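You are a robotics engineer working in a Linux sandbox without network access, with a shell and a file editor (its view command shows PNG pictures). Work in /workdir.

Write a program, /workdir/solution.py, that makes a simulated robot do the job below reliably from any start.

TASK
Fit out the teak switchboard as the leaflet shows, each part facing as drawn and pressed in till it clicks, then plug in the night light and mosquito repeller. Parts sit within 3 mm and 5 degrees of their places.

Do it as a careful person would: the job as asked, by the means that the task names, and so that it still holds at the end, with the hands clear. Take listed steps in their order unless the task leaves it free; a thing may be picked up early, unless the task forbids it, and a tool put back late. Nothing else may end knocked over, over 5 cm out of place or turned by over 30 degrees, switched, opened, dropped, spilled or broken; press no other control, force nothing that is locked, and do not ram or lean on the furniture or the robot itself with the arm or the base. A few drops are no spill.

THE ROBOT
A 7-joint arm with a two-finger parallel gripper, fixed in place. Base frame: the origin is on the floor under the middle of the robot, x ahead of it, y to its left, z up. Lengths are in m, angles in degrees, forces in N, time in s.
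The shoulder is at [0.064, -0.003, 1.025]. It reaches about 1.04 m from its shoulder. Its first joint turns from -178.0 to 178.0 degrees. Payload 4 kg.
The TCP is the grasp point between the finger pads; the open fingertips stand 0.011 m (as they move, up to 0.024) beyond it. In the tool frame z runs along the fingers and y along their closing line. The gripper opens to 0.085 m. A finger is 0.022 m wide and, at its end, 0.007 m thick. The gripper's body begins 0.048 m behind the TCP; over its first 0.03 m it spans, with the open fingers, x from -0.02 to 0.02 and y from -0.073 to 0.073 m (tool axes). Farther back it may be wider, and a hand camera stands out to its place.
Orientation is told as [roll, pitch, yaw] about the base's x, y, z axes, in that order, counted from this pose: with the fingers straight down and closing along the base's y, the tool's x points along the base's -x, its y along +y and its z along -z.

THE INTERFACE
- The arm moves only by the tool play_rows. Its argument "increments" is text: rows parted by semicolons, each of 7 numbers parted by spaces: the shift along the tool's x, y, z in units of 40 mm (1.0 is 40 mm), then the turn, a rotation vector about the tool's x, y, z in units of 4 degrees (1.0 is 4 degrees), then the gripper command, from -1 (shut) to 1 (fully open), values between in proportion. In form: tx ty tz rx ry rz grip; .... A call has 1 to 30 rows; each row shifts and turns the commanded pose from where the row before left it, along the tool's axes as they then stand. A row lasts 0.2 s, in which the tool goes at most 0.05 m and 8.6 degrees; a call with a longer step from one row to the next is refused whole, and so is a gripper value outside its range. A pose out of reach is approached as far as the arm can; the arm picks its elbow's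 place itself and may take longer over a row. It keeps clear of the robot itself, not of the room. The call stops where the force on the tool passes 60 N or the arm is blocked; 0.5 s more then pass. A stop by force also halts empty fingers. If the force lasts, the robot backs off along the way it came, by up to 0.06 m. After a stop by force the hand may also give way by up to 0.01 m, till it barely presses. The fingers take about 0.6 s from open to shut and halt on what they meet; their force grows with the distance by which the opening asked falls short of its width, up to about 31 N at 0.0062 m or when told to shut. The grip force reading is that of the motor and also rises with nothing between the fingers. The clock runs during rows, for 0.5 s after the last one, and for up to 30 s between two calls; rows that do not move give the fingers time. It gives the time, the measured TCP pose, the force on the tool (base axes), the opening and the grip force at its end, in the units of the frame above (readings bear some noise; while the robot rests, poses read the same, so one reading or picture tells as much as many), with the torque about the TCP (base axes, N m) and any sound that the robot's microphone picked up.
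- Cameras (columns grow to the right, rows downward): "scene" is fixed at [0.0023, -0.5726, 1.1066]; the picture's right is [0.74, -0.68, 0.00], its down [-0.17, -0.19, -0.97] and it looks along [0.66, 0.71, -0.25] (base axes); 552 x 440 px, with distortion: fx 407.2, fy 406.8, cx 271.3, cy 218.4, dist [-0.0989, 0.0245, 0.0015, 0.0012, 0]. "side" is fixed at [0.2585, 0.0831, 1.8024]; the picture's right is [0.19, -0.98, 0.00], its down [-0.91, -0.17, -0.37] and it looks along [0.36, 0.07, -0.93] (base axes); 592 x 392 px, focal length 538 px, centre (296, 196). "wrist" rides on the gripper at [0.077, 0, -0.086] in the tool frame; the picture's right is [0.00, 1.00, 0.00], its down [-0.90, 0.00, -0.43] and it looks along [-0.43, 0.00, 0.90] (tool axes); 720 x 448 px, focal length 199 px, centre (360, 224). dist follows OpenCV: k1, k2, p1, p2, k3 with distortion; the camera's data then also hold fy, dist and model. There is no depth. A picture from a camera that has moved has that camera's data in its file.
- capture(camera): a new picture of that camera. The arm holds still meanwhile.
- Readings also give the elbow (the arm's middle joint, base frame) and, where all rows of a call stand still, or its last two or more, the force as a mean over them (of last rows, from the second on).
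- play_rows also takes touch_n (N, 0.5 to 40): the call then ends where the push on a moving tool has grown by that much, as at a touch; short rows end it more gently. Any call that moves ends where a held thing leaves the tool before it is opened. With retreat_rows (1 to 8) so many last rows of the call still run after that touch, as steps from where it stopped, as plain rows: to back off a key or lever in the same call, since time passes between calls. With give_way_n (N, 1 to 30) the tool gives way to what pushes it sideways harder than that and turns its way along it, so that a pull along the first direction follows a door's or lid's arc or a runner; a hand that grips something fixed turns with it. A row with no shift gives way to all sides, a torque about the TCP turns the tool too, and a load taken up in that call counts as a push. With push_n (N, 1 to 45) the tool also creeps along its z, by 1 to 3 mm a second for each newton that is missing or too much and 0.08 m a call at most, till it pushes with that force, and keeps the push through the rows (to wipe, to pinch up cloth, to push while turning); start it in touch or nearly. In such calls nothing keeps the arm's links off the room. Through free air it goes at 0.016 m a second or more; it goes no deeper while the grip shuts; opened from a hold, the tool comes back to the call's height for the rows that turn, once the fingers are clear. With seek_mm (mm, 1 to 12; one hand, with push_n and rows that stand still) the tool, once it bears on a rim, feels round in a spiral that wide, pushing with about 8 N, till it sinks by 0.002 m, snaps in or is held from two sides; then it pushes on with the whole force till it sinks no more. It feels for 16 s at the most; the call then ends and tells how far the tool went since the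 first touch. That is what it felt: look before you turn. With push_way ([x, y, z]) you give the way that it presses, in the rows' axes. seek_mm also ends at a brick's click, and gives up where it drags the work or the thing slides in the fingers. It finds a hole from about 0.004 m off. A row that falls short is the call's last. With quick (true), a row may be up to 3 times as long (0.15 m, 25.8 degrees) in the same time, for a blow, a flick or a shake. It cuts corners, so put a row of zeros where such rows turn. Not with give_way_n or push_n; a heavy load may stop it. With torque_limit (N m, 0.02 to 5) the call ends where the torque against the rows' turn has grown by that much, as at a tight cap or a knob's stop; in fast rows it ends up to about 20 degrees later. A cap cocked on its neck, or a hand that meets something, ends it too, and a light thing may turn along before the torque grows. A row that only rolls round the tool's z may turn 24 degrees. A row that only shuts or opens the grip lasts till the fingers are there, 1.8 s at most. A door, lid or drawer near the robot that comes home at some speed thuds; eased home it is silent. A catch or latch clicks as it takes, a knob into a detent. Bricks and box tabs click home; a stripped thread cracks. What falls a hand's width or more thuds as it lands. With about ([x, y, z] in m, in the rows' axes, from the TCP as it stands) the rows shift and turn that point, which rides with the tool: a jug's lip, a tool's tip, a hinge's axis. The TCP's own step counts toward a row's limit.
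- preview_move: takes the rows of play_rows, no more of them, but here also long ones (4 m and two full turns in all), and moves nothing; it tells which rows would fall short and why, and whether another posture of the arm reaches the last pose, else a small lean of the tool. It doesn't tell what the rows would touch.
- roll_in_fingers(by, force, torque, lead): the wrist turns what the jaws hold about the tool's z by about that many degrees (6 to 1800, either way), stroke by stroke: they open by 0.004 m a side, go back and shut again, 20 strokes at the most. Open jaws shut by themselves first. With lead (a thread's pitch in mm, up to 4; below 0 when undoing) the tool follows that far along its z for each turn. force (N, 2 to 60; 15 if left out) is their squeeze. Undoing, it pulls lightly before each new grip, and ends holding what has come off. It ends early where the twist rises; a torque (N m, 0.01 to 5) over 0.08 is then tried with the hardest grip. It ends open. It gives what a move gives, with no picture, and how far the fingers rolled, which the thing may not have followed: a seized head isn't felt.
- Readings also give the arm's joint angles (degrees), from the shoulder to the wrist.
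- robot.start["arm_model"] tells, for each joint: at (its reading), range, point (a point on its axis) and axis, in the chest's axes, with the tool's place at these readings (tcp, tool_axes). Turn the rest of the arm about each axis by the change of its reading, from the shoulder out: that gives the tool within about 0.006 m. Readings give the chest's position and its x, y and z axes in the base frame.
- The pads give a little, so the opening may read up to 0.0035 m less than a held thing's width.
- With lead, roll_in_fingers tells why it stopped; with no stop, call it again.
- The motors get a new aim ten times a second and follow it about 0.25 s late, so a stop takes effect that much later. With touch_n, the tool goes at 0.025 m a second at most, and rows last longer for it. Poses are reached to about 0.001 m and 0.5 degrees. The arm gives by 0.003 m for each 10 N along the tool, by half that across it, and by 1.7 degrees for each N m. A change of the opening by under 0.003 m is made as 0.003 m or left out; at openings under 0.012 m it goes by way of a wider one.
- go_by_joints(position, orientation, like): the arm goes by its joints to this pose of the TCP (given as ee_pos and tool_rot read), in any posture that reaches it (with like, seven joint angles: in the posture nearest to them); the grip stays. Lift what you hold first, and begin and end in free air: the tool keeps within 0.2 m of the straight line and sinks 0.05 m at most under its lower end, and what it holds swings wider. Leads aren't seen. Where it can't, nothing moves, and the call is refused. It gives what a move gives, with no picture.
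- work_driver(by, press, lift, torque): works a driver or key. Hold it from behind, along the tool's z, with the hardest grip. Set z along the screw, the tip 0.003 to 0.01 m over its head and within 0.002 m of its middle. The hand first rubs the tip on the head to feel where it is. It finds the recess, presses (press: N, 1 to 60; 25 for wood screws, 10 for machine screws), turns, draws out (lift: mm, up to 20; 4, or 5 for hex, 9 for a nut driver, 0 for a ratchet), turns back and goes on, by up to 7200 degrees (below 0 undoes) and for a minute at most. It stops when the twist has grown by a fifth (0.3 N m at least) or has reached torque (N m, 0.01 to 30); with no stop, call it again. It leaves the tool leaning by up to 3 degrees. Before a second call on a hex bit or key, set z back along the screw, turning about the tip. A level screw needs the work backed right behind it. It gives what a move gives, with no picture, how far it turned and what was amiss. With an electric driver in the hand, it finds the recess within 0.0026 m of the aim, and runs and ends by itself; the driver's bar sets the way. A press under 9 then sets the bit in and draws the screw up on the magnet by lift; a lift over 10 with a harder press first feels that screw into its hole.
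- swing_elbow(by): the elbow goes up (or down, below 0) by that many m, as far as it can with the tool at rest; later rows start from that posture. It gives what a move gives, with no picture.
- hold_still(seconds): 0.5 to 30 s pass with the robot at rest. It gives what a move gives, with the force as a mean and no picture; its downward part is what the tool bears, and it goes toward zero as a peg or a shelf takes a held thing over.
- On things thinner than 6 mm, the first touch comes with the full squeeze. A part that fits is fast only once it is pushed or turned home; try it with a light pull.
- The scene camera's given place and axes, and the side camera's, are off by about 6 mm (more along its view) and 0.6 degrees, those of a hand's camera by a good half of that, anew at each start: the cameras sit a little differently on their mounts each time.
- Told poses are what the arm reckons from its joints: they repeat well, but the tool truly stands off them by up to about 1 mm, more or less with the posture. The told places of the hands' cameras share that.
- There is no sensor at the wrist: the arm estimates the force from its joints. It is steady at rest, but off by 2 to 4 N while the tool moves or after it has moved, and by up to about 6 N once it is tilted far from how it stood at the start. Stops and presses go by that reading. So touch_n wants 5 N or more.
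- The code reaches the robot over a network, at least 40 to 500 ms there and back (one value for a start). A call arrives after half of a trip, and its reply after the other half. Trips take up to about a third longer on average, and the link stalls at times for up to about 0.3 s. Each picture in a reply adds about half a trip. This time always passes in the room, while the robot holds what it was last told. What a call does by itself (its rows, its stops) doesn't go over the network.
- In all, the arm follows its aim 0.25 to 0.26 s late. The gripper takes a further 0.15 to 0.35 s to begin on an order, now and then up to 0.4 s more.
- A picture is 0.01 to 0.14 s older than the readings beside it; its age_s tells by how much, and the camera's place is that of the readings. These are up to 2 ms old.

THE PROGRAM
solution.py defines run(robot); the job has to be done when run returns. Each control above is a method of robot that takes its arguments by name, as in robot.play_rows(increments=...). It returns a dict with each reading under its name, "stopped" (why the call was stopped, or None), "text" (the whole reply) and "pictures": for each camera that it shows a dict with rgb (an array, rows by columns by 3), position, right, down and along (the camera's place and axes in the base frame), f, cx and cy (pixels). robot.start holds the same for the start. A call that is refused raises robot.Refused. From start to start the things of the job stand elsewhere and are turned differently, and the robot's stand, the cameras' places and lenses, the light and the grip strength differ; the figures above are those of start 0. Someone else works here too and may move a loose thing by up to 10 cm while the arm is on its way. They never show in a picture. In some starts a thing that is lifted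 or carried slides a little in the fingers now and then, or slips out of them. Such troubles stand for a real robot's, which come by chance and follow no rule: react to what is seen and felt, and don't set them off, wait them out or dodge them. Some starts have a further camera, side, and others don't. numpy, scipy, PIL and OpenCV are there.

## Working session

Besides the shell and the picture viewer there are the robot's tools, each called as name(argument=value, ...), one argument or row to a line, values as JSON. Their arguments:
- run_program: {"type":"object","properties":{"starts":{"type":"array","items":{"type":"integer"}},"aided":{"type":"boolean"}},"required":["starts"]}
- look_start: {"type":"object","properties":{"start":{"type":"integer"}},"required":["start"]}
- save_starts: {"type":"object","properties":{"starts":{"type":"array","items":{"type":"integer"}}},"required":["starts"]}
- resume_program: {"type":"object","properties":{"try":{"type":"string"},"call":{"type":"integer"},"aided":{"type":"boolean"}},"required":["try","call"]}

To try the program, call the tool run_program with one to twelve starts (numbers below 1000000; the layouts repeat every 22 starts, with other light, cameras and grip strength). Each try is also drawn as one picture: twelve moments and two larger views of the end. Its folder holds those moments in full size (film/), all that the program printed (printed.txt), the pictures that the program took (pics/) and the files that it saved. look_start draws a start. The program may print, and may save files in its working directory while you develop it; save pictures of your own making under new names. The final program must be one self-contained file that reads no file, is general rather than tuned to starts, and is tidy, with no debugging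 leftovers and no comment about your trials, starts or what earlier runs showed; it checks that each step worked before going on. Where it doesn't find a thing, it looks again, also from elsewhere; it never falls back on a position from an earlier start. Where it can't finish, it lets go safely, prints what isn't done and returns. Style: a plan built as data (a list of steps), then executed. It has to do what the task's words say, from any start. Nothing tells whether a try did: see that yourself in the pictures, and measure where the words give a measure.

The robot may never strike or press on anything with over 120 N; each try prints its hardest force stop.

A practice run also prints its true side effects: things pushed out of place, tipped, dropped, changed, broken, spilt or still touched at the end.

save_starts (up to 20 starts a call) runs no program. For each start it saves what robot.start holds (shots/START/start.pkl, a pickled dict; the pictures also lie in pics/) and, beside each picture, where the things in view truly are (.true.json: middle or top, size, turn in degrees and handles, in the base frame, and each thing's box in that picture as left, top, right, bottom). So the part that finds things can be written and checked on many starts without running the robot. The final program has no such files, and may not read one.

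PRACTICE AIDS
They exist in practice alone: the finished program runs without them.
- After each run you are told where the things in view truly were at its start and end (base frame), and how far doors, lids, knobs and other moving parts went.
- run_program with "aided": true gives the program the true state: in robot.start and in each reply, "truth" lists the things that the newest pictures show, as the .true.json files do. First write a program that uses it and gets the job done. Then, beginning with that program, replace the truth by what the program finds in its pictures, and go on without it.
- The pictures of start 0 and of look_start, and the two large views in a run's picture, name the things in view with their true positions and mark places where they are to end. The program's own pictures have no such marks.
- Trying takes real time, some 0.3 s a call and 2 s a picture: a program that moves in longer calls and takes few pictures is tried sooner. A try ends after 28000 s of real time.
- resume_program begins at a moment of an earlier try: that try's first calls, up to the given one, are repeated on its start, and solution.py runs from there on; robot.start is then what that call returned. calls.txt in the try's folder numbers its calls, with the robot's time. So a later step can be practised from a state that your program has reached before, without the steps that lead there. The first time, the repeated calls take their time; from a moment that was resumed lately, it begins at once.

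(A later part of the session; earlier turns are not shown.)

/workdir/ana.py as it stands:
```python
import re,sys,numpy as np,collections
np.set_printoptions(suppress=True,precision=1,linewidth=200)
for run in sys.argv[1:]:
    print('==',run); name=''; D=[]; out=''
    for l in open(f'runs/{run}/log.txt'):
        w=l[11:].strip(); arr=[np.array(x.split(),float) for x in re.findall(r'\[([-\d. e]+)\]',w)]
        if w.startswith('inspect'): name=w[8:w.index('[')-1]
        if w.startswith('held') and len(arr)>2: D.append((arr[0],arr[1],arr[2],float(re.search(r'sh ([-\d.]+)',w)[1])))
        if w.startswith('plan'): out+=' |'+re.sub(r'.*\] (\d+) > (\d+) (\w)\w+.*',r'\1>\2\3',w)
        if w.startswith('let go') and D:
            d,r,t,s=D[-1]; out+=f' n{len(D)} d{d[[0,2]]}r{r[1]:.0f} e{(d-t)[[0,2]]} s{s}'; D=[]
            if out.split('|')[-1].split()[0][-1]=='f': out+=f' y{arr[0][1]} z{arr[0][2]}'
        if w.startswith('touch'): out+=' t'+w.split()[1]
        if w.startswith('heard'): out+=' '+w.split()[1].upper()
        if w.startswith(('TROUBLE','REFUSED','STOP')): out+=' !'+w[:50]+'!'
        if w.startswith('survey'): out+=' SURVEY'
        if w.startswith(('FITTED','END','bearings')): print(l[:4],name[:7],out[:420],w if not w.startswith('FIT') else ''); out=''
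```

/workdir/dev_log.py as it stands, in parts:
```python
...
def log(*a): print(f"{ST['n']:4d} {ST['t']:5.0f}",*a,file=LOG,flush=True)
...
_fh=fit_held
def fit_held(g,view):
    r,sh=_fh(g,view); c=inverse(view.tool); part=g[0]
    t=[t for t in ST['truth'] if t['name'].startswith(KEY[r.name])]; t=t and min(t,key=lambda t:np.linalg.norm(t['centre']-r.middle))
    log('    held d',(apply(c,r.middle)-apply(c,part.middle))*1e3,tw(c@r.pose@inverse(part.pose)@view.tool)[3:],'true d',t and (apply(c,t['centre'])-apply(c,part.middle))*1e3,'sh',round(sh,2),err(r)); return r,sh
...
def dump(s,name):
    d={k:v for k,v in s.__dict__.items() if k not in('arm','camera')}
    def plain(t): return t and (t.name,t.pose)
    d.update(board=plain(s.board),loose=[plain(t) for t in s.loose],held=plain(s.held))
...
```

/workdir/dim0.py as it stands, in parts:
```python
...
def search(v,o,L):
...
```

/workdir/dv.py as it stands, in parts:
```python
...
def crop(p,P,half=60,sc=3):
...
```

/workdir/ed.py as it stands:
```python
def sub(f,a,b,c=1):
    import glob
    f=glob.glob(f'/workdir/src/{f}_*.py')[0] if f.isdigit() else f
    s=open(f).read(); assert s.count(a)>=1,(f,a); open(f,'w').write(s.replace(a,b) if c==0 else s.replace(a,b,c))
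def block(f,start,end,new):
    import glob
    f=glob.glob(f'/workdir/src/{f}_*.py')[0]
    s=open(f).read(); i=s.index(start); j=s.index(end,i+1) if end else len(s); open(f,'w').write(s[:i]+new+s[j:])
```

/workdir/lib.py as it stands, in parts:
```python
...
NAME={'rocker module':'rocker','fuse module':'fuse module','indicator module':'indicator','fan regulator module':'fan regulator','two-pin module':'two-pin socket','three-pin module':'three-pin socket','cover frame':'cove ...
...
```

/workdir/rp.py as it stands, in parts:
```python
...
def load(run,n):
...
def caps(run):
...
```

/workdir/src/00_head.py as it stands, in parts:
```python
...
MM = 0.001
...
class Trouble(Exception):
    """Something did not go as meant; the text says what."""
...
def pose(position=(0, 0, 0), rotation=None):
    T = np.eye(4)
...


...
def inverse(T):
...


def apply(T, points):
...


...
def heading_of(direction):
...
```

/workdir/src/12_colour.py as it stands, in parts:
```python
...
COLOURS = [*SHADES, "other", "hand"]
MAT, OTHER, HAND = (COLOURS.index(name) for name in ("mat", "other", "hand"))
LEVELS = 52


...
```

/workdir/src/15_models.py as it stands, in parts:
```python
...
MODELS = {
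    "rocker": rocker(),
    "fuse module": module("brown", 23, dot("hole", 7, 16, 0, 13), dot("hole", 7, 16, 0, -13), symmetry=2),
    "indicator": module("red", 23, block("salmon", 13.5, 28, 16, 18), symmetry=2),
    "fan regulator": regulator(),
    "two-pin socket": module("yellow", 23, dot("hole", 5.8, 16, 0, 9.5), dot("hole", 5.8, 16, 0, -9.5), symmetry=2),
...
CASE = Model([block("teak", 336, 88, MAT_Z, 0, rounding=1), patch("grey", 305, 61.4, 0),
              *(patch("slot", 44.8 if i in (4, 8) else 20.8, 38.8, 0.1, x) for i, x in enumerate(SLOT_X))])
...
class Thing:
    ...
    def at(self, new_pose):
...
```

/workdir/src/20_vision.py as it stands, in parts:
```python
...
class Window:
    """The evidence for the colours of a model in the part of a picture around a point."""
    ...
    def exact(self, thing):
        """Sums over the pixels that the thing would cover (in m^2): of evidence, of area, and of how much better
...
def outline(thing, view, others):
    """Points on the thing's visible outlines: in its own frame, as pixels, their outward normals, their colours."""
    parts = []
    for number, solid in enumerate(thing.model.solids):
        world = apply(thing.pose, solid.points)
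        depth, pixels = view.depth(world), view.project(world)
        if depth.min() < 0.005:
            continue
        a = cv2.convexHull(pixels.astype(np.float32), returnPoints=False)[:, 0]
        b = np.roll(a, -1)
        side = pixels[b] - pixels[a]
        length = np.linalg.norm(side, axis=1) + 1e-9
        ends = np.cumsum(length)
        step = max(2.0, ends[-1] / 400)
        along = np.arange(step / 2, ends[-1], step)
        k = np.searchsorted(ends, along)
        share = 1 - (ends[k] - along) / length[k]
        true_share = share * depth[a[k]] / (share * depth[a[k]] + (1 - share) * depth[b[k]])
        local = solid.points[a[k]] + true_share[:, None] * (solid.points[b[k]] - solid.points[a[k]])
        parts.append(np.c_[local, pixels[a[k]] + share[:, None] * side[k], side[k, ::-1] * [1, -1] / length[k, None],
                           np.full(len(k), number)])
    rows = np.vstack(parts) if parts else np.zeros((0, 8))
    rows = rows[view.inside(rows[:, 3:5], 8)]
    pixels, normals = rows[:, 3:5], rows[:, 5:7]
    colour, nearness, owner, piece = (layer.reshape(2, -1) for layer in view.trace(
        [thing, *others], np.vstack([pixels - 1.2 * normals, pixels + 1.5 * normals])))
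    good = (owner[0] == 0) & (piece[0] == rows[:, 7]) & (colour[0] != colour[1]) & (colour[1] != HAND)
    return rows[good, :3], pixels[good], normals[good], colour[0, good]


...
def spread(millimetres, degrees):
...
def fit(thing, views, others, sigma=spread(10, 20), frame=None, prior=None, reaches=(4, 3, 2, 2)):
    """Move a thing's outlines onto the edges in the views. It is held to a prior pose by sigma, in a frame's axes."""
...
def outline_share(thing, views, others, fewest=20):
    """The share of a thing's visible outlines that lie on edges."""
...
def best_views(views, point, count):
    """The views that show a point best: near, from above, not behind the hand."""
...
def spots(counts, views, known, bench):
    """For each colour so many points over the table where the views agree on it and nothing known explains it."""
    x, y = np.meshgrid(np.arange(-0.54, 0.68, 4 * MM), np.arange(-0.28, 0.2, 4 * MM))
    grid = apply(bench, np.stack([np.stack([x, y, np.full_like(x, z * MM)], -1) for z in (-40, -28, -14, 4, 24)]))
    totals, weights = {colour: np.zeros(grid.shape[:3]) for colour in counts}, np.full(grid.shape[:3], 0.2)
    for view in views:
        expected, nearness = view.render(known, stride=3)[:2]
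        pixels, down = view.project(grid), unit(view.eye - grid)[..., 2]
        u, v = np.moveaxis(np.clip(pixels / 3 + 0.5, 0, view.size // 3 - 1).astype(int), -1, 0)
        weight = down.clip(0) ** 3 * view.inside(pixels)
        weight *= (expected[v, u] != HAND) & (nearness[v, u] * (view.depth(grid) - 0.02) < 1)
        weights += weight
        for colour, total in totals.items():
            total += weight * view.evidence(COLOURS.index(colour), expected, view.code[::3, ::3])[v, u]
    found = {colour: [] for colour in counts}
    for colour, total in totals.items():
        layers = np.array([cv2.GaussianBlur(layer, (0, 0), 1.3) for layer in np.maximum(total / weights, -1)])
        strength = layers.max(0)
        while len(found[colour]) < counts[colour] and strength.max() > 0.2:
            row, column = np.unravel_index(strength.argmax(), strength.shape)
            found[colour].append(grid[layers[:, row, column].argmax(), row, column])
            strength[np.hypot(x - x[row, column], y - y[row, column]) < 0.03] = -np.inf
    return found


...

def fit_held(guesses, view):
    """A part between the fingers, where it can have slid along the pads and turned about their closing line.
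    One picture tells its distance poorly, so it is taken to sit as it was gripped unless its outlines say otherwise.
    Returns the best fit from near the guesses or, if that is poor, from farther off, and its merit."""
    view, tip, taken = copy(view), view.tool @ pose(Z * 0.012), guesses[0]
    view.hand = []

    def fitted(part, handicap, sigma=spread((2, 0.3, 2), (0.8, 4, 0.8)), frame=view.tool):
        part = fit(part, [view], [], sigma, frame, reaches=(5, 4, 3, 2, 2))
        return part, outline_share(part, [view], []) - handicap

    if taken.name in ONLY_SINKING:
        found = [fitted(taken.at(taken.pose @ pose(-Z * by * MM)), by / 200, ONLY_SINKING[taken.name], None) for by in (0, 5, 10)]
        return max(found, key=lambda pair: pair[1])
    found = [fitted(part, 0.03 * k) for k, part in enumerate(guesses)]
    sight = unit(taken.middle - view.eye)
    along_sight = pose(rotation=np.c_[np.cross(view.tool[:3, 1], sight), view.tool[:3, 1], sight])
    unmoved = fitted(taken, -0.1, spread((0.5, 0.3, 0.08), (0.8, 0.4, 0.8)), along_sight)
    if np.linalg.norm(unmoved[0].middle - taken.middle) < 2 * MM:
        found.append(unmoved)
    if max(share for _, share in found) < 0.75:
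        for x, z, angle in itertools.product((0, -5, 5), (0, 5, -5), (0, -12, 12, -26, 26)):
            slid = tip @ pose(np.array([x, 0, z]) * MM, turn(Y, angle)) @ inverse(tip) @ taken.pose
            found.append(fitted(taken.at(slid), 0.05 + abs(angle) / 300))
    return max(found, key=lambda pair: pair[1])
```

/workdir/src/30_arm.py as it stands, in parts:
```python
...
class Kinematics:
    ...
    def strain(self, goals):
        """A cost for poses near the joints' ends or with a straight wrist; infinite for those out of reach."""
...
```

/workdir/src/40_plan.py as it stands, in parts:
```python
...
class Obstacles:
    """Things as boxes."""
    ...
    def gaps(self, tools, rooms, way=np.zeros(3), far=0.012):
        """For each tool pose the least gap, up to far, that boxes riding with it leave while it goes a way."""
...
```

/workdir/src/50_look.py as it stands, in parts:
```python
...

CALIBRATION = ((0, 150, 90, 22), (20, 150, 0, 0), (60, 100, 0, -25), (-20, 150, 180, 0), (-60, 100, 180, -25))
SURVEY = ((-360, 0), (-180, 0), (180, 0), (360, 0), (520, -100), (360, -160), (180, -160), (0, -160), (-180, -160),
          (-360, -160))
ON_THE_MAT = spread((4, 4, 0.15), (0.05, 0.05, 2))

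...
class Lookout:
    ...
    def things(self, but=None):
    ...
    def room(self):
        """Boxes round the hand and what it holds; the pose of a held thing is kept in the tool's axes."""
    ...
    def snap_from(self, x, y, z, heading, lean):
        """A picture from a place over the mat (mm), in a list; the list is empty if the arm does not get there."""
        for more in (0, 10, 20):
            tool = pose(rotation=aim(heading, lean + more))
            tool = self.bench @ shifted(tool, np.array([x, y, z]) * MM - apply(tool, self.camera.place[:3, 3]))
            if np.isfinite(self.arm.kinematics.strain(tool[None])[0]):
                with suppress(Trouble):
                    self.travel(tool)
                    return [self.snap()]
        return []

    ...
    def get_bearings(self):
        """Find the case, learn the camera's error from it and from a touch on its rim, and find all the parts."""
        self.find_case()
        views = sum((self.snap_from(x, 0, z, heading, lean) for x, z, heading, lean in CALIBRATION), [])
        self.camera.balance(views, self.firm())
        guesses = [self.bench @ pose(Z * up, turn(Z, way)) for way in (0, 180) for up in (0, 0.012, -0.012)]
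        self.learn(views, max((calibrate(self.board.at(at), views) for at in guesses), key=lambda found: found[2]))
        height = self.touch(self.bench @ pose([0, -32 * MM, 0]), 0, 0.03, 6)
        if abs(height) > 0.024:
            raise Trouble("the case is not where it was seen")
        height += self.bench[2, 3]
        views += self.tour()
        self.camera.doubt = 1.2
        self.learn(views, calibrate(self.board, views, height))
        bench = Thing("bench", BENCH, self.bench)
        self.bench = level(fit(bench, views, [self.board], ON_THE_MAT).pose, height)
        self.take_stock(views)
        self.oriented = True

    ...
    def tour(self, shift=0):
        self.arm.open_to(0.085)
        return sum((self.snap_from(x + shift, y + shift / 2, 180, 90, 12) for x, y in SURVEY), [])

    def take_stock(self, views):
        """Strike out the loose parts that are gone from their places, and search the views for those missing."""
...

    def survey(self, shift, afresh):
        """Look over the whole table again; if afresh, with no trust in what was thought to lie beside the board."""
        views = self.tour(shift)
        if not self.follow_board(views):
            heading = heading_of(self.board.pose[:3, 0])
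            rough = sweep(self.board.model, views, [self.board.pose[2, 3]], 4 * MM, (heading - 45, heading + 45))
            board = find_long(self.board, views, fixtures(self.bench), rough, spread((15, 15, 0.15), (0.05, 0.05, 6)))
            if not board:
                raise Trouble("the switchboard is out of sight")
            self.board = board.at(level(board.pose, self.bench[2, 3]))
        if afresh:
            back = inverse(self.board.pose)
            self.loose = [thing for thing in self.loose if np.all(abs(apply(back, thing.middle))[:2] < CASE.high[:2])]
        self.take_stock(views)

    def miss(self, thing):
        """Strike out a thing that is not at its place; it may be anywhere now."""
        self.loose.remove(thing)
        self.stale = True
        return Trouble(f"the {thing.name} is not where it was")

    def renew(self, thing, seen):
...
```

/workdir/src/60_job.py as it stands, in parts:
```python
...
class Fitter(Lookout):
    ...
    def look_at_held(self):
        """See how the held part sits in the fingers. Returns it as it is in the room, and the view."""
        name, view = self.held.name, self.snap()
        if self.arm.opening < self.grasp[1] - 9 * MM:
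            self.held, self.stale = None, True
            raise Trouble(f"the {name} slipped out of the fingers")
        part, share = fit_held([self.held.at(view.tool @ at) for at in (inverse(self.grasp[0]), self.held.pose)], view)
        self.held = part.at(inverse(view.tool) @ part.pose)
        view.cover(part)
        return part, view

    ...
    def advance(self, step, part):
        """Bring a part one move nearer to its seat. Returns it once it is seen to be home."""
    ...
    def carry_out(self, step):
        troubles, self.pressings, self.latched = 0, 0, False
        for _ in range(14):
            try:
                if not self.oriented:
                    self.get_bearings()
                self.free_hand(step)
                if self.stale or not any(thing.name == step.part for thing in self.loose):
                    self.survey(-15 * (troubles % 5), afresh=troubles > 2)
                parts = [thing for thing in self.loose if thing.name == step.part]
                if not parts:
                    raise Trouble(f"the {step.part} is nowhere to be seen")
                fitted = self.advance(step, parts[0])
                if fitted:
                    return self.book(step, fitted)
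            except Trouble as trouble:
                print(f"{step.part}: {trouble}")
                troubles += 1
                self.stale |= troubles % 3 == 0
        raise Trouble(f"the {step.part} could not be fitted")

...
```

View /workdir/v/a.png

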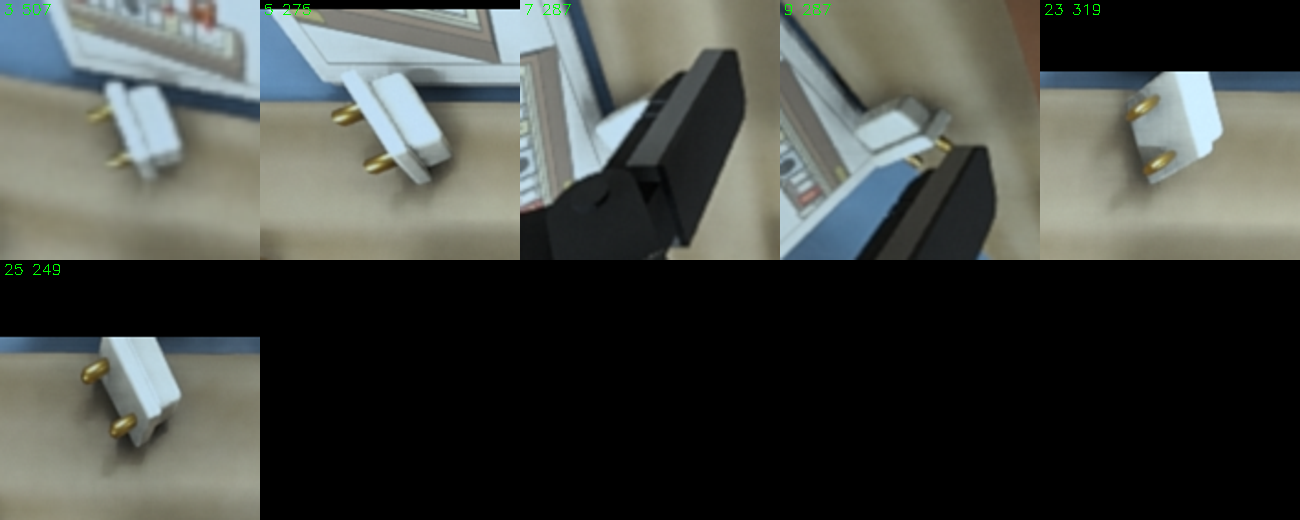

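```bash
cd /workdir && python3 ana.py 025_start132 | sed -n '3,4p;14,16p' | cut -c1-440; awk '/FITTED regulator cap/{f=1} /FITTED fuse carrier/{f=0} f' runs/025_start132/log.txt | grep -v "board True\|  off " | cut -c1-175; for s in 143 147; do grep -B4 -A3 "three-pin socket is not where" runs/025_start$s/log.txt | cut -c1-170; done; grep -B2 -A5 "rocker is not where" runs/025_start132/log.txt | cut -c1-170; cat dev_res.py res.txt
```

```text
 120 rocker  !TROUBLE the rocker is not where it was! SURVEY |49>40f n4 d[-10.9  11.3]r-17 e[-0.5  0. ] s0.92 y-0.4 z5.8 SNAP t0.1 
 151 rocker  |1>0f SNAP n2 d[0. 0.]r-1 e[-0.1 -0.3] s0.88 y0.3 z0.2 
 790 fuse ca  |37>37s n1 d[0.1 0. ]r-0 e[-0.4  0.4] s0.93 |2>3s n1 d[-0.2 -0.1]r-1 e[0.  0.5] s1.05 |52>50f !TROUBLE the fuse carrier has shifted too far in th! n7 d[0.9 0.6]r-2 e[0.2 0.7] s1.07 y-115.4 z-31.9 |52>50f !TROUBLE the fuse carrier has shifted too far in th! !REFUSED go_by_joints it found no way there; nothin! !REFUSED go_by_joints it found no way there; nothin! n5 d[ 0. -0.]r-0 e[ 0.3 -0.9] s1.04 y-115.5 z-31.7 |62>4 
 823 night l  |10>10f SNAP n3 d[0.  0.1]r0 e[-0.3  0.5] s0.94 y0.6 z11.4 
 880 mosquit  |30>30s n1 d[-0.1 -0.1]r-0 e[-0.4  0.6] s0.95 |60>30f SNAP n2 d[-0.1 -0. ]r-0 e[-0.2 -0.5] s0.99 y0.3 z16.2 
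 616  1455 FITTED regulator cap ERR [-0.4 -0.2  0.1] tilt 0.0/0 yaw -89.9/115.0 real 1249 cpu 241 pics 135
 624  1467     lead inf share 0.96
 624  1467 inspect fuse carrier [-381.   22.  -33.] moved [  6.2 160. ] ERR [ 1.  0. -0.] tilt 102.6/102 yaw 1.1/1.0 True
 624  1467 plan 53.3 w 42 c 2.9 y [ 0. -1.  0.] 37 > 37 stage [  15. -120.  -32.] ptilt 103
 632  1514 picked 42.0 refit [ 0.1  0.  -0.1 -0.1  0.4 -0. ] short [-0.2  0.   0.1]
 636  1522     held d [ 0.1 -0.2  0. ] [ 0.5 -0.3  0.8] true d [ 0.5 -0.1 -0.4] sh 0.93 ERR [-0.1 -0.6 -0.1] tilt 103.0/103 yaw -91.1/-91.0
 639  1528 let go [  15.  -119.7  -31.5  140.6   -0.3  112. ] True
 648  1548     lead inf share 0.88
 648  1548 inspect fuse carrier [  20. -119.  -33.] moved [1.  1.6] ERR [ 0.3 -0.1 -0.3] tilt 102.1/102 yaw -87.8/-89.0 True
 648  1548 plan 36.4 w 42 c 3.0 y [ 0. -1.  0.] 2 > 3 stage [  20. -115.  -32.] ptilt 103
 655  1587 picked 42.0 refit [-0.   0.  -0.  -0.   0.1  0.1] short [-0.9  0.   0.3]
 657  1590     held d [-0.2 -0.  -0.1] [-0.7 -0.6 -0.1] true d [-0.2  0.4 -0.6] sh 1.05 ERR [ 0.1  0.4 -0.5] tilt 102.8/103 yaw 176.5/177.0
 660  1597 let go [  20.3 -115.2  -31.4   78.8  -78.6   62.3] True
 669  1620     lead inf share 0.94
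 669  1620 inspect fuse carrier [  20. -120.  -33.] moved [1. 1.] ERR [ 0.5  0.1 -0.3] tilt 102.0/102 yaw -178.2/-180.0 True
 669  1620 plan 22.4 w 42 c 4.1 y [-0.  1.  0.] 52 > 50 final [0. 0. 8.] ptilt 0
 678  1662 picked 42.0 refit [ 0.1  0.  -0.1 -0.2  0.2  0. ] short [ 0.6 -0.   0.2]
 683  1674     held d [ 0.2 -0.   0.5] [-0.3 -5.5 -0.4] true d [ 0.1 -0.1  0.7] sh 0.87 ERR [0.1 0.  0.2] tilt 5.5/4 yaw -90.1/-90.0
 687  1684     held d [ 1.6 -0.1  1.1] [ 0.1  0.4 -0.3] true d [ 0.1 -0.6  0.4] sh 0.91 ERR [0.5 1.4 0.9] tilt 6.2/2 yaw -89.6/-90.0
 690  1689     held d [-0.9 -0.1  1.8] [-0.6 -7.  -0.6] true d [-0.   0.1  1.3] sh 0.78 ERR [-0.3 -0.2 -1. ] tilt 7.4/4 yaw -90.9/-91.0
 692  1693     held d [ 1.6 -0.1  1.1] [ 0.2  1.  -0. ] true d [-0.  -0.1  0.1] sh 0.95 ERR [0.1 1.8 0.8] tilt 8.0/3 yaw -90.4/-90.0
 698  1705     held d [ 0.8 -0.   0.5] [-0.5 -1.4  0.4] true d [ 0.1 -0.1  1.3] sh 0.91 ERR [ 0.1 -0.1  1. ] tilt 2.9/6 yaw -91.4/-91.0
 700  1708     held d [-1.6 -0.1  2.6] [ -0.7 -11.2  -0.4] true d [-0.8 -0.   0.7] sh 0.86 ERR [-0.1  1.  -1.8] tilt 9.6/3 yaw -89.8/-89.0
 700  1708 TROUBLE the fuse carrier has shifted too far in the fingers
 705  1750     held d [ 0.9 -0.1  0.6] [ 0.1 -2.   0.1] true d [ 0.7  0.7 -0.1] sh 1.07 ERR [ 0.2 -0.7 -0.7] tilt 93.8/96 yaw 178.2/177.0
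 708  1756 let go [  20.4 -115.4  -31.9   78.3  -79.    62.8] False
 714  1772   swing [  2.  42.   0.  84. -36.  58. -71.] [  2.  42.   0.  84. -36.  59. -71.]
 718  1776     lead inf share 0.91
 718  1776 inspect fuse carrier [  20. -119.  -33.] moved [0.7 1.3] ERR [ 0.2 -0.6 -0.2] tilt 102.2/102 yaw -176.6/-180.0 True
 718  1776 plan 22.7 w 42 c 4.1 y [-0.  1.  0.] 52 > 50 final [0. 0. 8.] ptilt 0
 727  1825 picked 42.0 refit [ 0.2 -0.  -0.1 -0.1  0.1  0.1] short [-0.  -0.   0.7]
 729  1836   swing [  1.  57.   0.  47. 129. -80. -79.] [  2.  58.   3.  47. 126. -81. -78.]
 731  1838     held d [ 0.1 -0.2  0.1] [ 0.4 -0.6 -0.5] true d [-0.1 -0.3  0.5] sh 0.95 ERR [ 0.2 -0.3  0.4] tilt 0.7/0 yaw -89.5/-90.0
 734  1844     held d [ 7.5 -0.3  4.3] [-0.5 19.4 -0.7] true d [-0.9 -0.2  0.6] sh 0.74 ERR [0.  8.1 4.1] tilt 20.4/1 yaw -90.3/-90.0
 736  1849     held d [-0.2 -0.2 -0.1] [ 0.5 -1.4 -0.5] true d [-0.3 -1.   0.9] sh 1.0 ERR [ 0.8 -0.4  0.9] tilt 20.8/20 yaw -88.9/-89.0
 738  1854     held d [-1.8 -0.1  2. ] [ -0.1 -10.5  -1. ] true d [-0.3  0.   0.4] sh 0.84 ERR [-0.1  0.4 -2.2] tilt 9.2/1 yaw -90.1/-90.0
 738  1854 TROUBLE the fuse carrier has shifted too far in the fingers
 740  1882 REFUSED go_by_joints it found no way there; nothing moved
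 741  1886   swing [ 11.  42.   1.  88. 121. -31. -14.] [ 12.  42.   2.  88. 120. -31. -14.]
 742  1886 REFUSED go_by_joints it found no way there; nothing moved
 743  1888   swing [ 16.  32.   1. 106. 119.  -8.  15.] [ 17.  32.   2. 106. 117.  -8.  17.]
 744  1891   swing [ 21.  23.  -0. 124. 118.  16.  44.] [ 21.  23.  -0. 124. 117.  16.  45.]
 746  1893     held d [ 0.  0. -0.] [-0.2 -0.2  0.4] true d [-0.3 -0.2  0.9] sh 1.04 ERR [-0.8  0.2  0.5] tilt 92.7/93 yaw -155.8/-174.0
 749  1900 let go [  21.  -115.5  -31.7   78.5  -79.2   62.4] False
 759  1920     lead inf share 0.9
 759  1920 inspect fuse carrier [  21. -119.  -33.] moved [0.8 1.2] ERR [ 0.3 -0.4 -0.3] tilt 102.1/102 yaw -178.1/180.0 True
 759  1920 plan 21.8 w 42 c 4.1 y [ 0. -1.  0.] 62 > 40 final [-0. -0.  8.] ptilt 0
 761  1960   swing [ 25.  28.   0. 138. -29. -49.   8.] [ 26.  28.   2. 138. -29. -49.   6.]
 767  1971 picked 42.0 refit [-0.1  0.1 -0.   0.1  0.4  0.1] short [-0.   0.  -1.1]
 769  1973 REFUSED go_by_joints it found no way there; nothing moved
 770  1978   swing [ 16.  38.   2.  88. -37.  21. -38.] [ 17.  38.   3.  88. -38.  22. -36.]
 771  1982   swing [  4.  56.   0.  41. -40.  82. -89.] [  5.  56.   1.  41. -41.  82. -89.]
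 773  1984     held d [ 0.1 -0.1  0.1] [0.2 0.5 0.3] true d [-0.1  0.3  0.6] sh 1.03 ERR [ 0.4 -0.4  0.2] tilt 0.3/0 yaw -90.2/-90.0
 776  1990     held d [-0.1 -0.   0. ] [ 0.1  0.3 -0.4] true d [0.6 0.7 0.1] sh 1.04 ERR [0.7 0.4 0.5] tilt 0.5/0 yaw -89.2/-89.0
 780  1998 let go [-127.9    0.9   22.1    0.     0.     0.2] False
 788  2015   heard snap
 789  2016 touch 0.5
  58   188 picked 45.2 refit [-0.1 -0.   0.   0.   0.2 -0.2] short [0.6 0.  0.9]
  63   202     held d [0.1 0.1 0.1] [ 0.9  0.5 -0.2] true d [-0.4 -0.4 -1. ] sh 0.98 ERR [-0.7  0.2 -1.1] tilt 85.5/87 yaw 41.6/45.0
  66   210 let go [360.1 -59.6 -32.4  86.7 -50.1  93.1] False
  75   230     lead 32.0 share 0.8
  75   230 TROUBLE the three-pin socket is not where it was
  97   280     board True [0.5 0.4 0.1]
  97   280 survey {'afresh': False} 14 14
 107   318     lead 33.5 share 0.77
  19    51 touch 0.9
  41    89 learn [-0.4 -0.5 -0.4  0.1 -0.   0. ] 0.91
  41    89 bearings [-0.4 -0.5 -0.4  0.1 -0.   0. ] [618.  190.1 791.4]  bench [1.  0.2 0.6 0.  0.  0.1] 13
  53   145     lead 31.2 share 0.73
  53   145 TROUBLE the three-pin socket is not where it was
  75   186     board True [-0.7  0.2 -0. ]
  75   186 survey {'afresh': False} 13 14
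  87   224     lead 30.8 share 0.78
  41    83 bearings [ 3.1  1.1 -1.7 -0.4  0.2 -0.2] [717.4 139.7 790.9]  bench [ 0.2  0.1  0.1  0.   0.  -0. ] 14
  52   141     lead 0.0 share None
  52   141 TROUBLE the rocker is not where it was
  74   180     board True [-0.6  0.  -0.2]
  74   180 survey {'afresh': False} 14 14
  83   209     lead 30.2 share 0.79
  83   209 inspect rocker [ 266. -188.  -33.] moved [0.7 0.6] ERR [0.6 0.1 0.2] tilt 89.2/90 yaw -72.6/-148.0 True
  83   209 plan 10.7 w 45 c 1.3 y [ 0. -1.  0.] 49 > 40 final [-0.  0. 10.] ptilt 0

def restore(robot,path):
    d,error,mat,place,kin,grip,opening=pickle.load(open(path,'rb'))
    L=Fitter.__new__(Fitter); L.latched=False; L.__dict__.update(d); cam=Camera.__new__(Camera); cam.error,cam.place,cam.doubt,cam.table=error,place,1.2,colour_table(mat); L.camera=cam
    mk=lambda t:t and Thing(t[0],MODELS[t[0]],t[1])
    L.loose=[mk(t) for t in d['loose']]; L.held=mk(d['held']); sol=list(CASE.solids)
    for st in PLAN[:len(PLAN)-len(d['wanted'])]: sol+=[s.moved(np.array([SLOT_X[st.slot-1] if st.slot else 0,0,st.fitting.level])*MM) for s in MODELS[st.part].solids]
    L.board=Thing('board',Model(sol),d['board'][1])
    a=L.arm=Arm.__new__(Arm); a.robot=Spy(robot); a.kinematics=Kinematics.__new__(Kinematics); a.kinematics.__dict__.update(kin); a.grip=grip; a.clicked=False
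    a.take(robot.hold_still(seconds=0.5)); return L
016_start22 690
```

```bash
cd /workdir && export OMP_NUM_THREADS=1 OPENBLAS_NUM_THREADS=1 && for s in 143 147; do grep "inspect three" runs/025_start$s/log.txt | cut -c1-170; done; cat > t52.py <<'E'
from rp import *
np.set_printoptions(precision=1)
for run,n in (('025_start143',75),('025_start147',53)):
    c=caps(run); k=c.index(n); LV=[load(run,m) for m in c[k-2:k+1]]; L=LV[-1][0]; V=[v for _,v in LV]
    th=[t for t in L.loose if t.name=='three-pin socket'][0]
    print(th.middle*1e3, np.degrees(np.arccos(th.pose[2,2])),heading_of(th.pose[:3,0]),[(np.array(t['centre'])*1e3,t['tilt'],t['yaw']) for t in L.truth if t['name'].startswith('three')])
    views=best_views(V,th.middle,2); o=L.things(th)
    print([Window(v,th.model,th.middle,o,0).exact(th)*1e4 for v in views], outline_share(fit(th,views,o,spread(2,4),reaches=(3,2)),views,o))
tiles=[]
for n in (683,687,690,700,731,734,738,773):
    L,v=load('025_start132',n); im=Image.fromarray(v.rgb.astype('uint8')).crop((270,150,450,330)).resize((360,360),Image.BICUBIC); a=np.array(im); cv2.putText(a,str(n),(3,14),0,0.5,(0,255,0),1); tiles.append(a)
Image.fromarray(np.vstack([np.hstack(tiles[:4]),np.hstack(tiles[4:])])).save('v/a.png')
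E
python3 t52.py; sed -n 1,84p src/15_models.py
```

```text
 448  1211 inspect three-pin socket [223. -11. -26.] moved [0.7 0.8] ERR [ 0.   0.6 -1. ] tilt 0.6/0 yaw 84.0/84.0 True
 453  1055 inspect three-pin socket [317. -63. -26.] moved [0.8 0.8] ERR [ 0.7 -0.3  0.6] tilt 0.4/0 yaw -82.2/-82.0 True
[ 548.3 -109.8  764.4] 0.511973043378267 79.93690267385774 [(array([606., -83., 765.]), 0, 84.0)]
[array([-65.9,  17. ,  -0.8]), array([-105.8,   26.6,   -1.9])] 0.13696060037523453
[509.  -68.  764.8] 0.21388440923333174 -83.85611765562736 [(array([ 555., -128.,  765.]), 0, -82.0)]
[array([-90.2,  22.9,  -1.1])] 0.2261904761904762
class Model:
    """A rigid thing made of solids; the first solid is the one whose colour gives it away."""

    def __init__(self, solids, symmetry=1, lookalikes=1):
        self.solids = solids
        self.points = np.vstack([s.points for s in solids])
        self.low, self.high = self.points.min(0), self.points.max(0)
        self.middle = (self.low + self.high) / 2
        self.radius = np.linalg.norm(self.points - self.middle, axis=1).max()
        self.colours = sorted({COLOURS.index(s.colour) for s in solids})
        self.details = [COLOURS.index(s.colour) for s in solids if s.mark or s.colour == "brass"]
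        self.same = [pose(rotation=turn(Z, 360 * i / symmetry)) for i in range(symmetry)]
        self.alike = [pose(rotation=turn(Z, 360 * i / lookalikes)) for i in range(lookalikes)]

    @cached_property
    def silhouettes(self):
        """For each of DIRECTIONS: evenly spread surface points seen from there, their colours, the area of each."""
        count, rng = 160, np.random.default_rng(0)
        across = np.linspace(-self.radius, self.radius, 44)
        points, colours, areas = [], [], []
        for direction in DIRECTIONS:
            u = unit(np.cross(direction, [0.3, 0.5, 0.8]))
            eye = self.middle + 0.2 * direction
            rays = (across[:, None, None] * u + across[None, :, None] * np.cross(direction, u)).reshape(-1, 3)
            rays = rays - 0.2 * direction
            index, nearness = cast(self.solids, eye, rays)
            seen = np.flatnonzero(index >= 0)
            chosen = rng.permutation(seen[np.linspace(0, len(seen) - 1, count).astype(int)])
            points.append(eye + rays[chosen] / nearness[chosen, None])
            colours.append([self.colours.index(COLOURS.index(self.solids[i].colour)) for i in index[chosen]])
            areas.append(len(seen) * (across[1] - across[0]) ** 2)
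        return np.array(points, np.float32), np.array(colours), np.array(areas)


DIRECTIONS = sphere_points(300)


def module(colour, width, *details, **turns):
    """A module: its origin is under the middle of its face plate, y is toward the back of the case."""
    body = block("dark", width - 3, 38, -20, 0, rounding=1)
    return Model([block(colour, width, 45, 0, 16, rounding=0.6), body, *details], **turns)


def rocker():
    paddle = [[x, y, z] for x in (-7.6, 7.6) for y in (-17.4, 17.4) for z in (15, 18.3 + 0.09 * y)]
    lamp = [[x, y, z + 0.09 * y] for x in (-4.9, 4.9) for y in (8.7, 14) for z in (18.3, 18.4)]
    return module("white", 23, Solid("white", paddle), Solid("red", lamp, mark=True), lookalikes=2)


def regulator():
    angles = np.radians(np.arange(10, 171, 40))
    steps = [dot("blue", 1.8 + i, 16, -18 * np.cos(a), 18 * np.sin(a)) for i, a in enumerate(angles)]
    return module("white", 47, lathe("steel", [(16, 6), (25, 6), (27, 3)], rounding=2), *steps, lookalikes=4)


def cover_frame():
    """Only its top looks cream; its walls lie in shade and look like the mat."""
    bars = [(312, 6.2, 0, 26.4), (312, 6.2, 0, -26.4), (15.8, 59, 148.2, 0), (15.8, 59, -148.2, 0)]
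    return Model([*(patch("cream", w, d, 12, x, y) for w, d, x, y in bars),
                  *(block("mat", w, d, 0, 11.9, x, y) for w, d, x, y in bars)], symmetry=2)


FRAME, CAP = "cover frame", "regulator cap"
MODELS = {
    "rocker": rocker(),
    "fuse module": module("brown", 23, dot("hole", 7, 16, 0, 13), dot("hole", 7, 16, 0, -13), symmetry=2),
    "indicator": module("red", 23, block("salmon", 13.5, 28, 16, 18), symmetry=2),
    "fan regulator": regulator(),
    "two-pin socket": module("yellow", 23, dot("hole", 5.8, 16, 0, 9.5), dot("hole", 5.8, 16, 0, -9.5), symmetry=2),
    "three-pin socket": module("white", 47, dot("hole", 7.8, 16, 0, 12.5), dot("hole", 5.8, 16, 9.5, -8.5),
                               dot("hole", 5.8, 16, -9.5, -8.5), lookalikes=4),
    FRAME: cover_frame(),
    CAP: Model([lathe("black", [(0, 26), (18, 26)], sides=24, rounding=8)], symmetry=12),
    "fuse carrier": Model([block("white", 14, 36, 3, 24.2, rounding=3), block("white", 21, 41.8, 0, 8, rounding=1.7),
                           pin(5.8, 0, 13), pin(5.8, 0, -13)], symmetry=2),
    "night light": Model([ball("green", 33, 35.5), block("white", 24, 40, 0, 20, rounding=3),
                          lathe("green", [(20, 21), (27, 25)], sides=16), pin(4.6, 0, 9.5), pin(4.6, 0, -9.5)], symmetry=2),
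    "mosquito repeller": Model([block("orange", 39.6, 41.7, 0.2, 28, rounding=5.2),
                                lathe("white", [(28, 26), (36, 26)], sides=16, rounding=4), dot("dark", 16, 36),
                                pin(7, 0, 12.5), pin(4.5, 9.5, -8.5), pin(4.5, -9.5, -8.5)], lookalikes=4),
}

# The board's origin is the middle of the case's top; x runs from the labelled end along the slots, y to the back.
SLOT_X = (-128, -102, -76, -50, -12, 26, 52, 78, 116)
```

View /workdir/v/a.png

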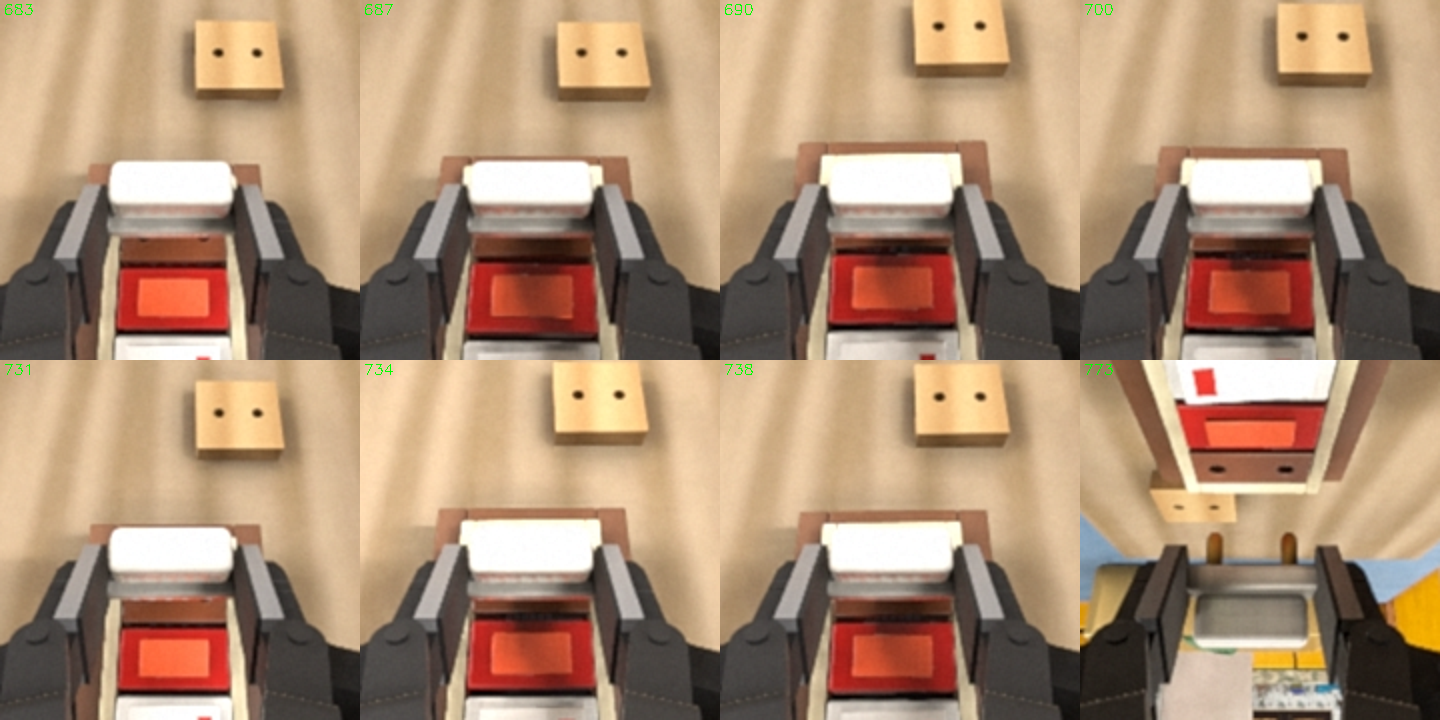

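```bash
cd /workdir && export OMP_NUM_THREADS=1 OPENBLAS_NUM_THREADS=1 && cat > t53.py <<'E'
"held-fit benchmark"
from rp import *
import rp,lib
from multiprocessing import Pool
def one(run):
    R=[]
    for l in open(f'runs/{run}/log.txt'):
        if 'held d' not in l: continue
        n=int(l[:4]); L,v=load(run,n)
        if not L.held or L.arm.opening<L.grasp[1]-0.009: continue
        g=[L.held.at(v.tool@at) for at in (inverse(L.grasp[0]),L.held.pose)]
        c=[t for t in L.truth if NAME.get(t['name'])==L.held.name]
        if not c: continue
        t=min(c,key=lambda t:np.linalg.norm(t['centre']-g[1].middle))
        r,sh=fit_held(g,v,[L.board]) if fit_held.__code__.co_argcount>2 else fit_held(g,v)
        e=(r.middle-t['centre'])*1e3
        R.append((run,n,r.name,np.hypot(*e[:2]),e[2],np.degrees(np.arccos(r.pose[2,2].clip(-1,1)))-t['tilt'],sh,t['tilt']))
    return R
if __name__=='__main__':
    runs=[os.path.basename(r) for a in ('022','024','025') for r in sorted(glob.glob(f'runs/{a}*'))]
    with Pool(2) as p: R=sum(p.map(one,runs),[])
    pickle.dump(R,open(sys.argv[1],'wb'))
    for name in MODELS:
        a=np.array([r[3:] for r in R if r[2]==name and r[7]<25])
        print(f'{name:18s} n{len(a):4d} xy {np.median(a[:,0]):.2f} p95 {np.percentile(a[:,0],95):.2f} max {a[:,0].max():.1f}  |tilt| {np.median(abs(a[:,2])):.1f} p95 {np.percentile(abs(a[:,2]),95):.1f} max {abs(a[:,2]).max():.1f} bad {np.sum((a[:,0]>2)|(abs(a[:,2])>4))}')
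E
time python3 t53.py /tmp/h0.pkl
python3 - <<'E'
from ed import *
sub('12','''LEVELS = 52
''','''LOOKS = np.array([COLOURS.index("white" if name == "cream" else name) for name in COLOURS])
LEVELS = 52
''')
sub('20','(colour[0] != colour[1]) & (colour[1] != HAND)','(LOOKS[colour[0]] != LOOKS[colour[1]]) & (colour[1] != HAND)')
sub('20','def fit_held(guesses, view):','def fit_held(guesses, view, behind):')
sub('20','''        part = fit(part, [view], [], sigma, frame, reaches=(5, 4, 3, 2, 2))
        return part, outline_share(part, [view], []) - handicap''','''        part = fit(part, [view], behind, sigma, frame, reaches=(5, 4, 3, 2, 2))
        return part, outline_share(part, [view], behind) - handicap''')
E
time python3 t53.py /tmp/h1.pkl
```

```text
rocker             n 192 xy 0.79 p95 1.48 max 4.6  |tilt| 0.6 p95 2.0 max 3.8 bad 3
fuse module        n  47 xy 0.67 p95 2.39 max 3.5  |tilt| 0.7 p95 1.6 max 1.8 bad 6
indicator          n  51 xy 1.04 p95 2.83 max 3.7  |tilt| 0.6 p95 1.3 max 1.9 bad 8
fan regulator      n  43 xy 0.66 p95 1.21 max 1.9  |tilt| 0.4 p95 0.9 max 0.9 bad 0
two-pin socket     n  47 xy 0.74 p95 1.72 max 1.9  |tilt| 0.6 p95 1.7 max 3.2 bad 0
three-pin socket   n  41 xy 0.78 p95 1.96 max 2.3  |tilt| 0.6 p95 0.9 max 4.4 bad 3
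cover frame        n  53 xy 0.66 p95 1.24 max 1.5  |tilt| 0.7 p95 1.0 max 1.6 bad 0
regulator cap      n  35 xy 0.57 p95 1.43 max 1.8  |tilt| 0.8 p95 2.4 max 3.6 bad 0
fuse carrier       n  48 xy 0.70 p95 2.37 max 8.1  |tilt| 0.5 p95 6.1 max 19.4 bad 10
night light        n  54 xy 0.90 p95 2.02 max 2.3  |tilt| 0.5 p95 1.9 max 7.9 bad 5
mosquito repeller  n  46 xy 0.63 p95 1.64 max 2.0  |tilt| 0.3 p95 0.6 max 0.8 bad 0
rocker             n 192 xy 0.79 p95 1.53 max 4.6  |tilt| 0.6 p95 2.0 max 3.8 bad 3
fuse module        n  47 xy 0.67 p95 2.39 max 3.5  |tilt| 0.7 p95 1.6 max 1.8 bad 6
indicator          n  51 xy 1.16 p95 2.85 max 3.7  |tilt| 0.5 p95 1.3 max 1.9 bad 8
fan regulator      n  43 xy 0.68 p95 1.31 max 1.7  |tilt| 0.4 p95 0.9 max 1.0 bad 0
two-pin socket     n  47 xy 0.74 p95 1.73 max 1.9  |tilt| 0.6 p95 1.7 max 3.2 bad 0
three-pin socket   n  41 xy 0.77 p95 1.94 max 2.3  |tilt| 0.5 p95 0.9 max 4.4 bad 3
cover frame        n  53 xy 0.66 p95 1.24 max 1.5  |tilt| 0.7 p95 1.0 max 1.6 bad 0
regulator cap      n  35 xy 0.57 p95 1.43 max 1.8  |tilt| 0.8 p95 2.4 max 3.6 bad 0
fuse carrier       n  48 xy 0.67 p95 2.18 max 2.6  |tilt| 0.4 p95 4.2 max 6.1 bad 8
night light        n  54 xy 0.83 p95 1.96 max 2.6  |tilt| 0.5 p95 1.9 max 7.9 bad 5
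mosquito repeller  n  46 xy 0.62 p95 1.65 max 2.0  |tilt| 0.3 p95 0.6 max 0.8 bad 0
real	1m8.147s
user	2m5.929s
sys	0m1.229s

real	1m22.627s
user	2m34.599s
sys	0m1.280s
```

```bash
cd /workdir && python3 - <<'E'
import pickle,numpy as np,re
R=pickle.load(open('/tmp/h1.pkl','rb'))
for r in R:
    if r[7]<25 and (r[3]>2 or abs(r[5])>4):
        l=[l for l in open(f'runs/{r[0]}/log.txt') if int(l[:4])==r[1] and 'held d' in l][0]
        print(r[0][2:].replace('_start',':'),r[1],r[2][:8],np.round(r[3:],1),re.search(r'true d (\[.*?\])',l)[1])
E
```

```text
2:38 643 night li [ 1.7 -1.2 -7.   0.9  8. ] [-1.4 -0.6 -0.7]
2:38 647 night li [ 1.1 -1.5 -7.9  0.9 13. ] [-1.4  0.2 -1.2]
2:46 109 rocker [2.3 0.7 3.5 0.9 1. ] [ 1.1 -0.1 -0.7]
2:47 262 fuse mod [ 3.1  0.4 -0.7  1.   1. ] [ 1.5  0.  -0. ]
2:47 266 fuse mod [ 2.2  1.5 -0.5  1.   1. ] [2.2 0.6 0.1]
2:47 270 fuse mod [ 2.1  1.  -0.8  1.   1. ] [ 1.9 -0.  -0.3]
2:47 305 indicato [ 2.1  0.5 -0.   1.   1. ] [0.5 0.1 1. ]
2:47 309 indicato [2.2 0.2 1.4 0.9 0. ] [0.5 0.4 1. ]
2:47 314 indicato [ 3.7  0.6 -1.1  0.9  2. ] [4.4 0.5 3.8]
2:47 461 three-pi [ 2.3 -0.1 -0.1  1.   1. ] [ 1.9 -0.8 -0.4]
2:47 469 three-pi [2.  0.5 0.2 1.  0. ] [1.3 1.1 0.2]
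2:47 603 fuse car [ 2.6  0.4 -0.2  0.9  3. ] [1.7 0.4 0.7]
2:47 605 fuse car [ 2.   1.2 -0.4  0.9  1. ] [1.4 0.6 1.9]
2:47 607 fuse car [2.2 0.5 0.3 0.9 0. ] [1.2 0.4 1.1]
2:47 669 night li [ 2.5 -0.1 -0.7  0.8  2. ] [ 0.5 -0.2  0.3]
2:47 673 night li [ 2.6  0.1 -0.3  0.8  1. ] [1.  0.1 0.2]
2:47 697 night li [ 2.1  1.  -0.1  0.9  1. ] [1.8 0.7 1.1]
2:52 312 fuse mod [ 3.5 -0.8 -1.1  0.9  2. ] [ 1.9 -0.6  0.2]
2:52 322 fuse mod [ 2.5 -0.7 -0.4  1.   1. ] [ 1.2 -0.3  0.8]
2:52 362 indicato [ 3.2 -0.4  0.6  0.8  5. ] [-0.8 -0.   0.4]
2:67 213 rocker [ 2.2 -2.  -0.4  1.   2. ] [-0.4 -0.7 -1. ]
2:73 329 indicato [ 2.4 -0.5 -0.3  1.   1. ] [ 1.7 -0.3 -0.7]
4:114 344 indicato [ 3.1 -1.4  0.8  0.8  1. ] [-0.6 -0.  -1.2]
5:132 95 rocker [ 4.6  0.6 -3.1  0.7 14. ] [-10.3   0.8  11.1]
5:132 508 three-pi [ 1.6 -1.2  4.4  0.9  4. ] [-1.3  0.1  2.2]
5:132 687 fuse car [1.3 1.9 5.6 1.  2. ] [ 0.1 -0.6  0.4]
5:132 692 fuse car [1.8 1.2 6.1 1.  3. ] [-0.  -0.1  0.1]
5:132 698 fuse car [ 0.6  0.9 -4.6  1.   6. ] [ 0.1 -0.1  1.3]
5:137 692 fuse car [ 2.1 -0.9 -3.   1.   4. ] [-1.9  0.6  0.9]
5:137 703 fuse car [ 2.4 -0.7 -2.9  1.   3. ] [-2.1  0.2  1.4]
5:143 333 fuse mod [ 2.  -1.1 -0.3  0.9  1. ] [ 0.7 -0.4  0.1]
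5:147 355 indicato [ 2.6  0.8 -0.1  0.9  1. ] [0.3 2.  1.8]
5:147 357 indicato [2.6 0.4 0.9 1.  0. ] [0.4 1.6 1.6]
```

```bash
cd /workdir && python3 - <<'E'
from ed import *
sub('60','''        part, share = fit_held([self.held.at(view.tool @ at) for at in (inverse(self.grasp[0]), self.held.pose)], view)
''','''        guesses = [self.held.at(view.tool @ at) for at in (inverse(self.grasp[0]), self.held.pose)]
        part = fit_held(guesses, view, [self.board])[0]
''')
sub('/workdir/dev_log.py','def fit_held(g,view):\n    r,sh=_fh(g,view)','def fit_held(g,view,b):\n    r,sh=_fh(g,view,b)')
block('50','CALIBRATION =','ON_THE_MAT =','''# Places for the camera over the mat (x, y, z in mm), each with the hand's heading and lean.
CALIBRATION = ((0, 0, 150, 90, 22), (20, 0, 150, 0, 0), (60, 0, 100, 0, -25), (-20, 0, 150, 180, 0), (-60, 0, 100, 180, -25))
SURVEY = (*((x, 70, 195, 90, 25) for x in (360, 120, -120, -360)), *((x, 0, 180, 90, 12) for x in (-360, -180, 180, 360)),
          (520, -100, 180, 90, 12), *((x, -160, 180, 90, 12) for x in (360, 180, 0, -180, -360)))
''')
sub('50','''            if np.isfinite(self.arm.kinematics.strain(tool[None])[0]):
''','''            clear = Obstacles(self.things()).gaps(tool[None], self.room())[0] > 8 * MM
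            if clear and np.isfinite(self.arm.kinematics.strain(tool[None])[0]):
''')
sub('50','sum((self.snap_from(x, 0, z, heading, lean) for x, z, heading, lean in CALIBRATION), [])','sum((self.snap_from(*place) for place in CALIBRATION), [])')
sub('50','sum((self.snap_from(x + shift, y + shift / 2, 180, 90, 12) for x, y in SURVEY), [])','sum((self.snap_from(x + shift, y + shift / 2, *rest) for x, y, *rest in SURVEY), [])')
sub('50','''    def survey(self, shift, afresh):
        """Look over the whole table again; if afresh, with no trust in what was thought to lie beside the board."""
''','''    def known(self, name):
        return [thing for thing in self.loose if thing.name == name]

    def survey(self, name, shift, afresh):
        """Look over the whole table again, and closer at spots of its colour while the named part is missing.
        If afresh, nothing that was thought to lie beside the board is trusted."""
''')
sub('50','''< CASE.high[:2])]
        self.take_stock(views)
''','''< CASE.high[:2])]
        self.take_stock(views)
        if not self.known(name):
            colour = MODELS[name].solids[0].colour
            for point in spots({colour: 3}, views, self.things(), self.bench)[colour]:
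                x, y, _ = apply(inverse(self.bench), point) / MM
                views += sum((self.snap_from(x, y, 150, heading, 15) for heading in (30, 90, 150)), [])
            self.take_stock(views)
''')
sub('60','''                if self.stale or not any(thing.name == step.part for thing in self.loose):
                    self.survey(-15 * (troubles % 5), afresh=troubles > 2)
                parts = [thing for thing in self.loose if thing.name == step.part]
                if not parts:
                    raise Trouble(f"the {step.part} is nowhere to be seen")
                fitted = self.advance(step, parts[0])
''','''                if self.stale or not self.known(step.part):
                    self.survey(step.part, (0, -40, 40, -70, 20)[troubles % 5], afresh=troubles > 2)
                if not self.known(step.part):
                    raise Trouble(f"the {step.part} is nowhere to be seen")
                fitted = self.advance(step, self.known(step.part)[0])
''')
sub('20','np.arange(-0.28, 0.2, 4 * MM)','np.arange(-0.28, 0.25, 4 * MM)')
E
cat dev_x.py; grep "FITTED regulator" runs/025_start147/log.txt; sed -n 550,556p runs/025_start147/calls.txt; ls runs/025_start147/st | awk '$1>"0540"' | head -5
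```

```text
def run(robot):
    import glob
    n=int(open('/workdir/res.txt').read().split()[1]); r=open('/workdir/res.txt').read().split()[0]
    L=restore(robot,f'/workdir/runs/{r}/st/{n:04d}.pkl'); L.stale=False
    try:
        for st in PLAN[len(PLAN)-len(L.wanted):]: L.carry_out(st)
    except Trouble as t: print('stopped',t)
    except Exception: log(traceback.format_exc())
    L.stand_clear(); log('END')
 552  1259 FITTED regulator cap ERR [1.2 0.4 1. ] tilt 0.0/0 yaw -89.8/36.0 real 1119 cpu 216 pics 123
550 1260.9 s play_rows
551 1265.5 s play_rows
552 1265.6 s capture
553 1268.9 s play_rows
554 1269.0 s capture
555 1273.3 s play_rows
556 1273.4 s capture
0545.pkl
0547.pkl
0552.pkl
0555.pkl
0557.pkl
```

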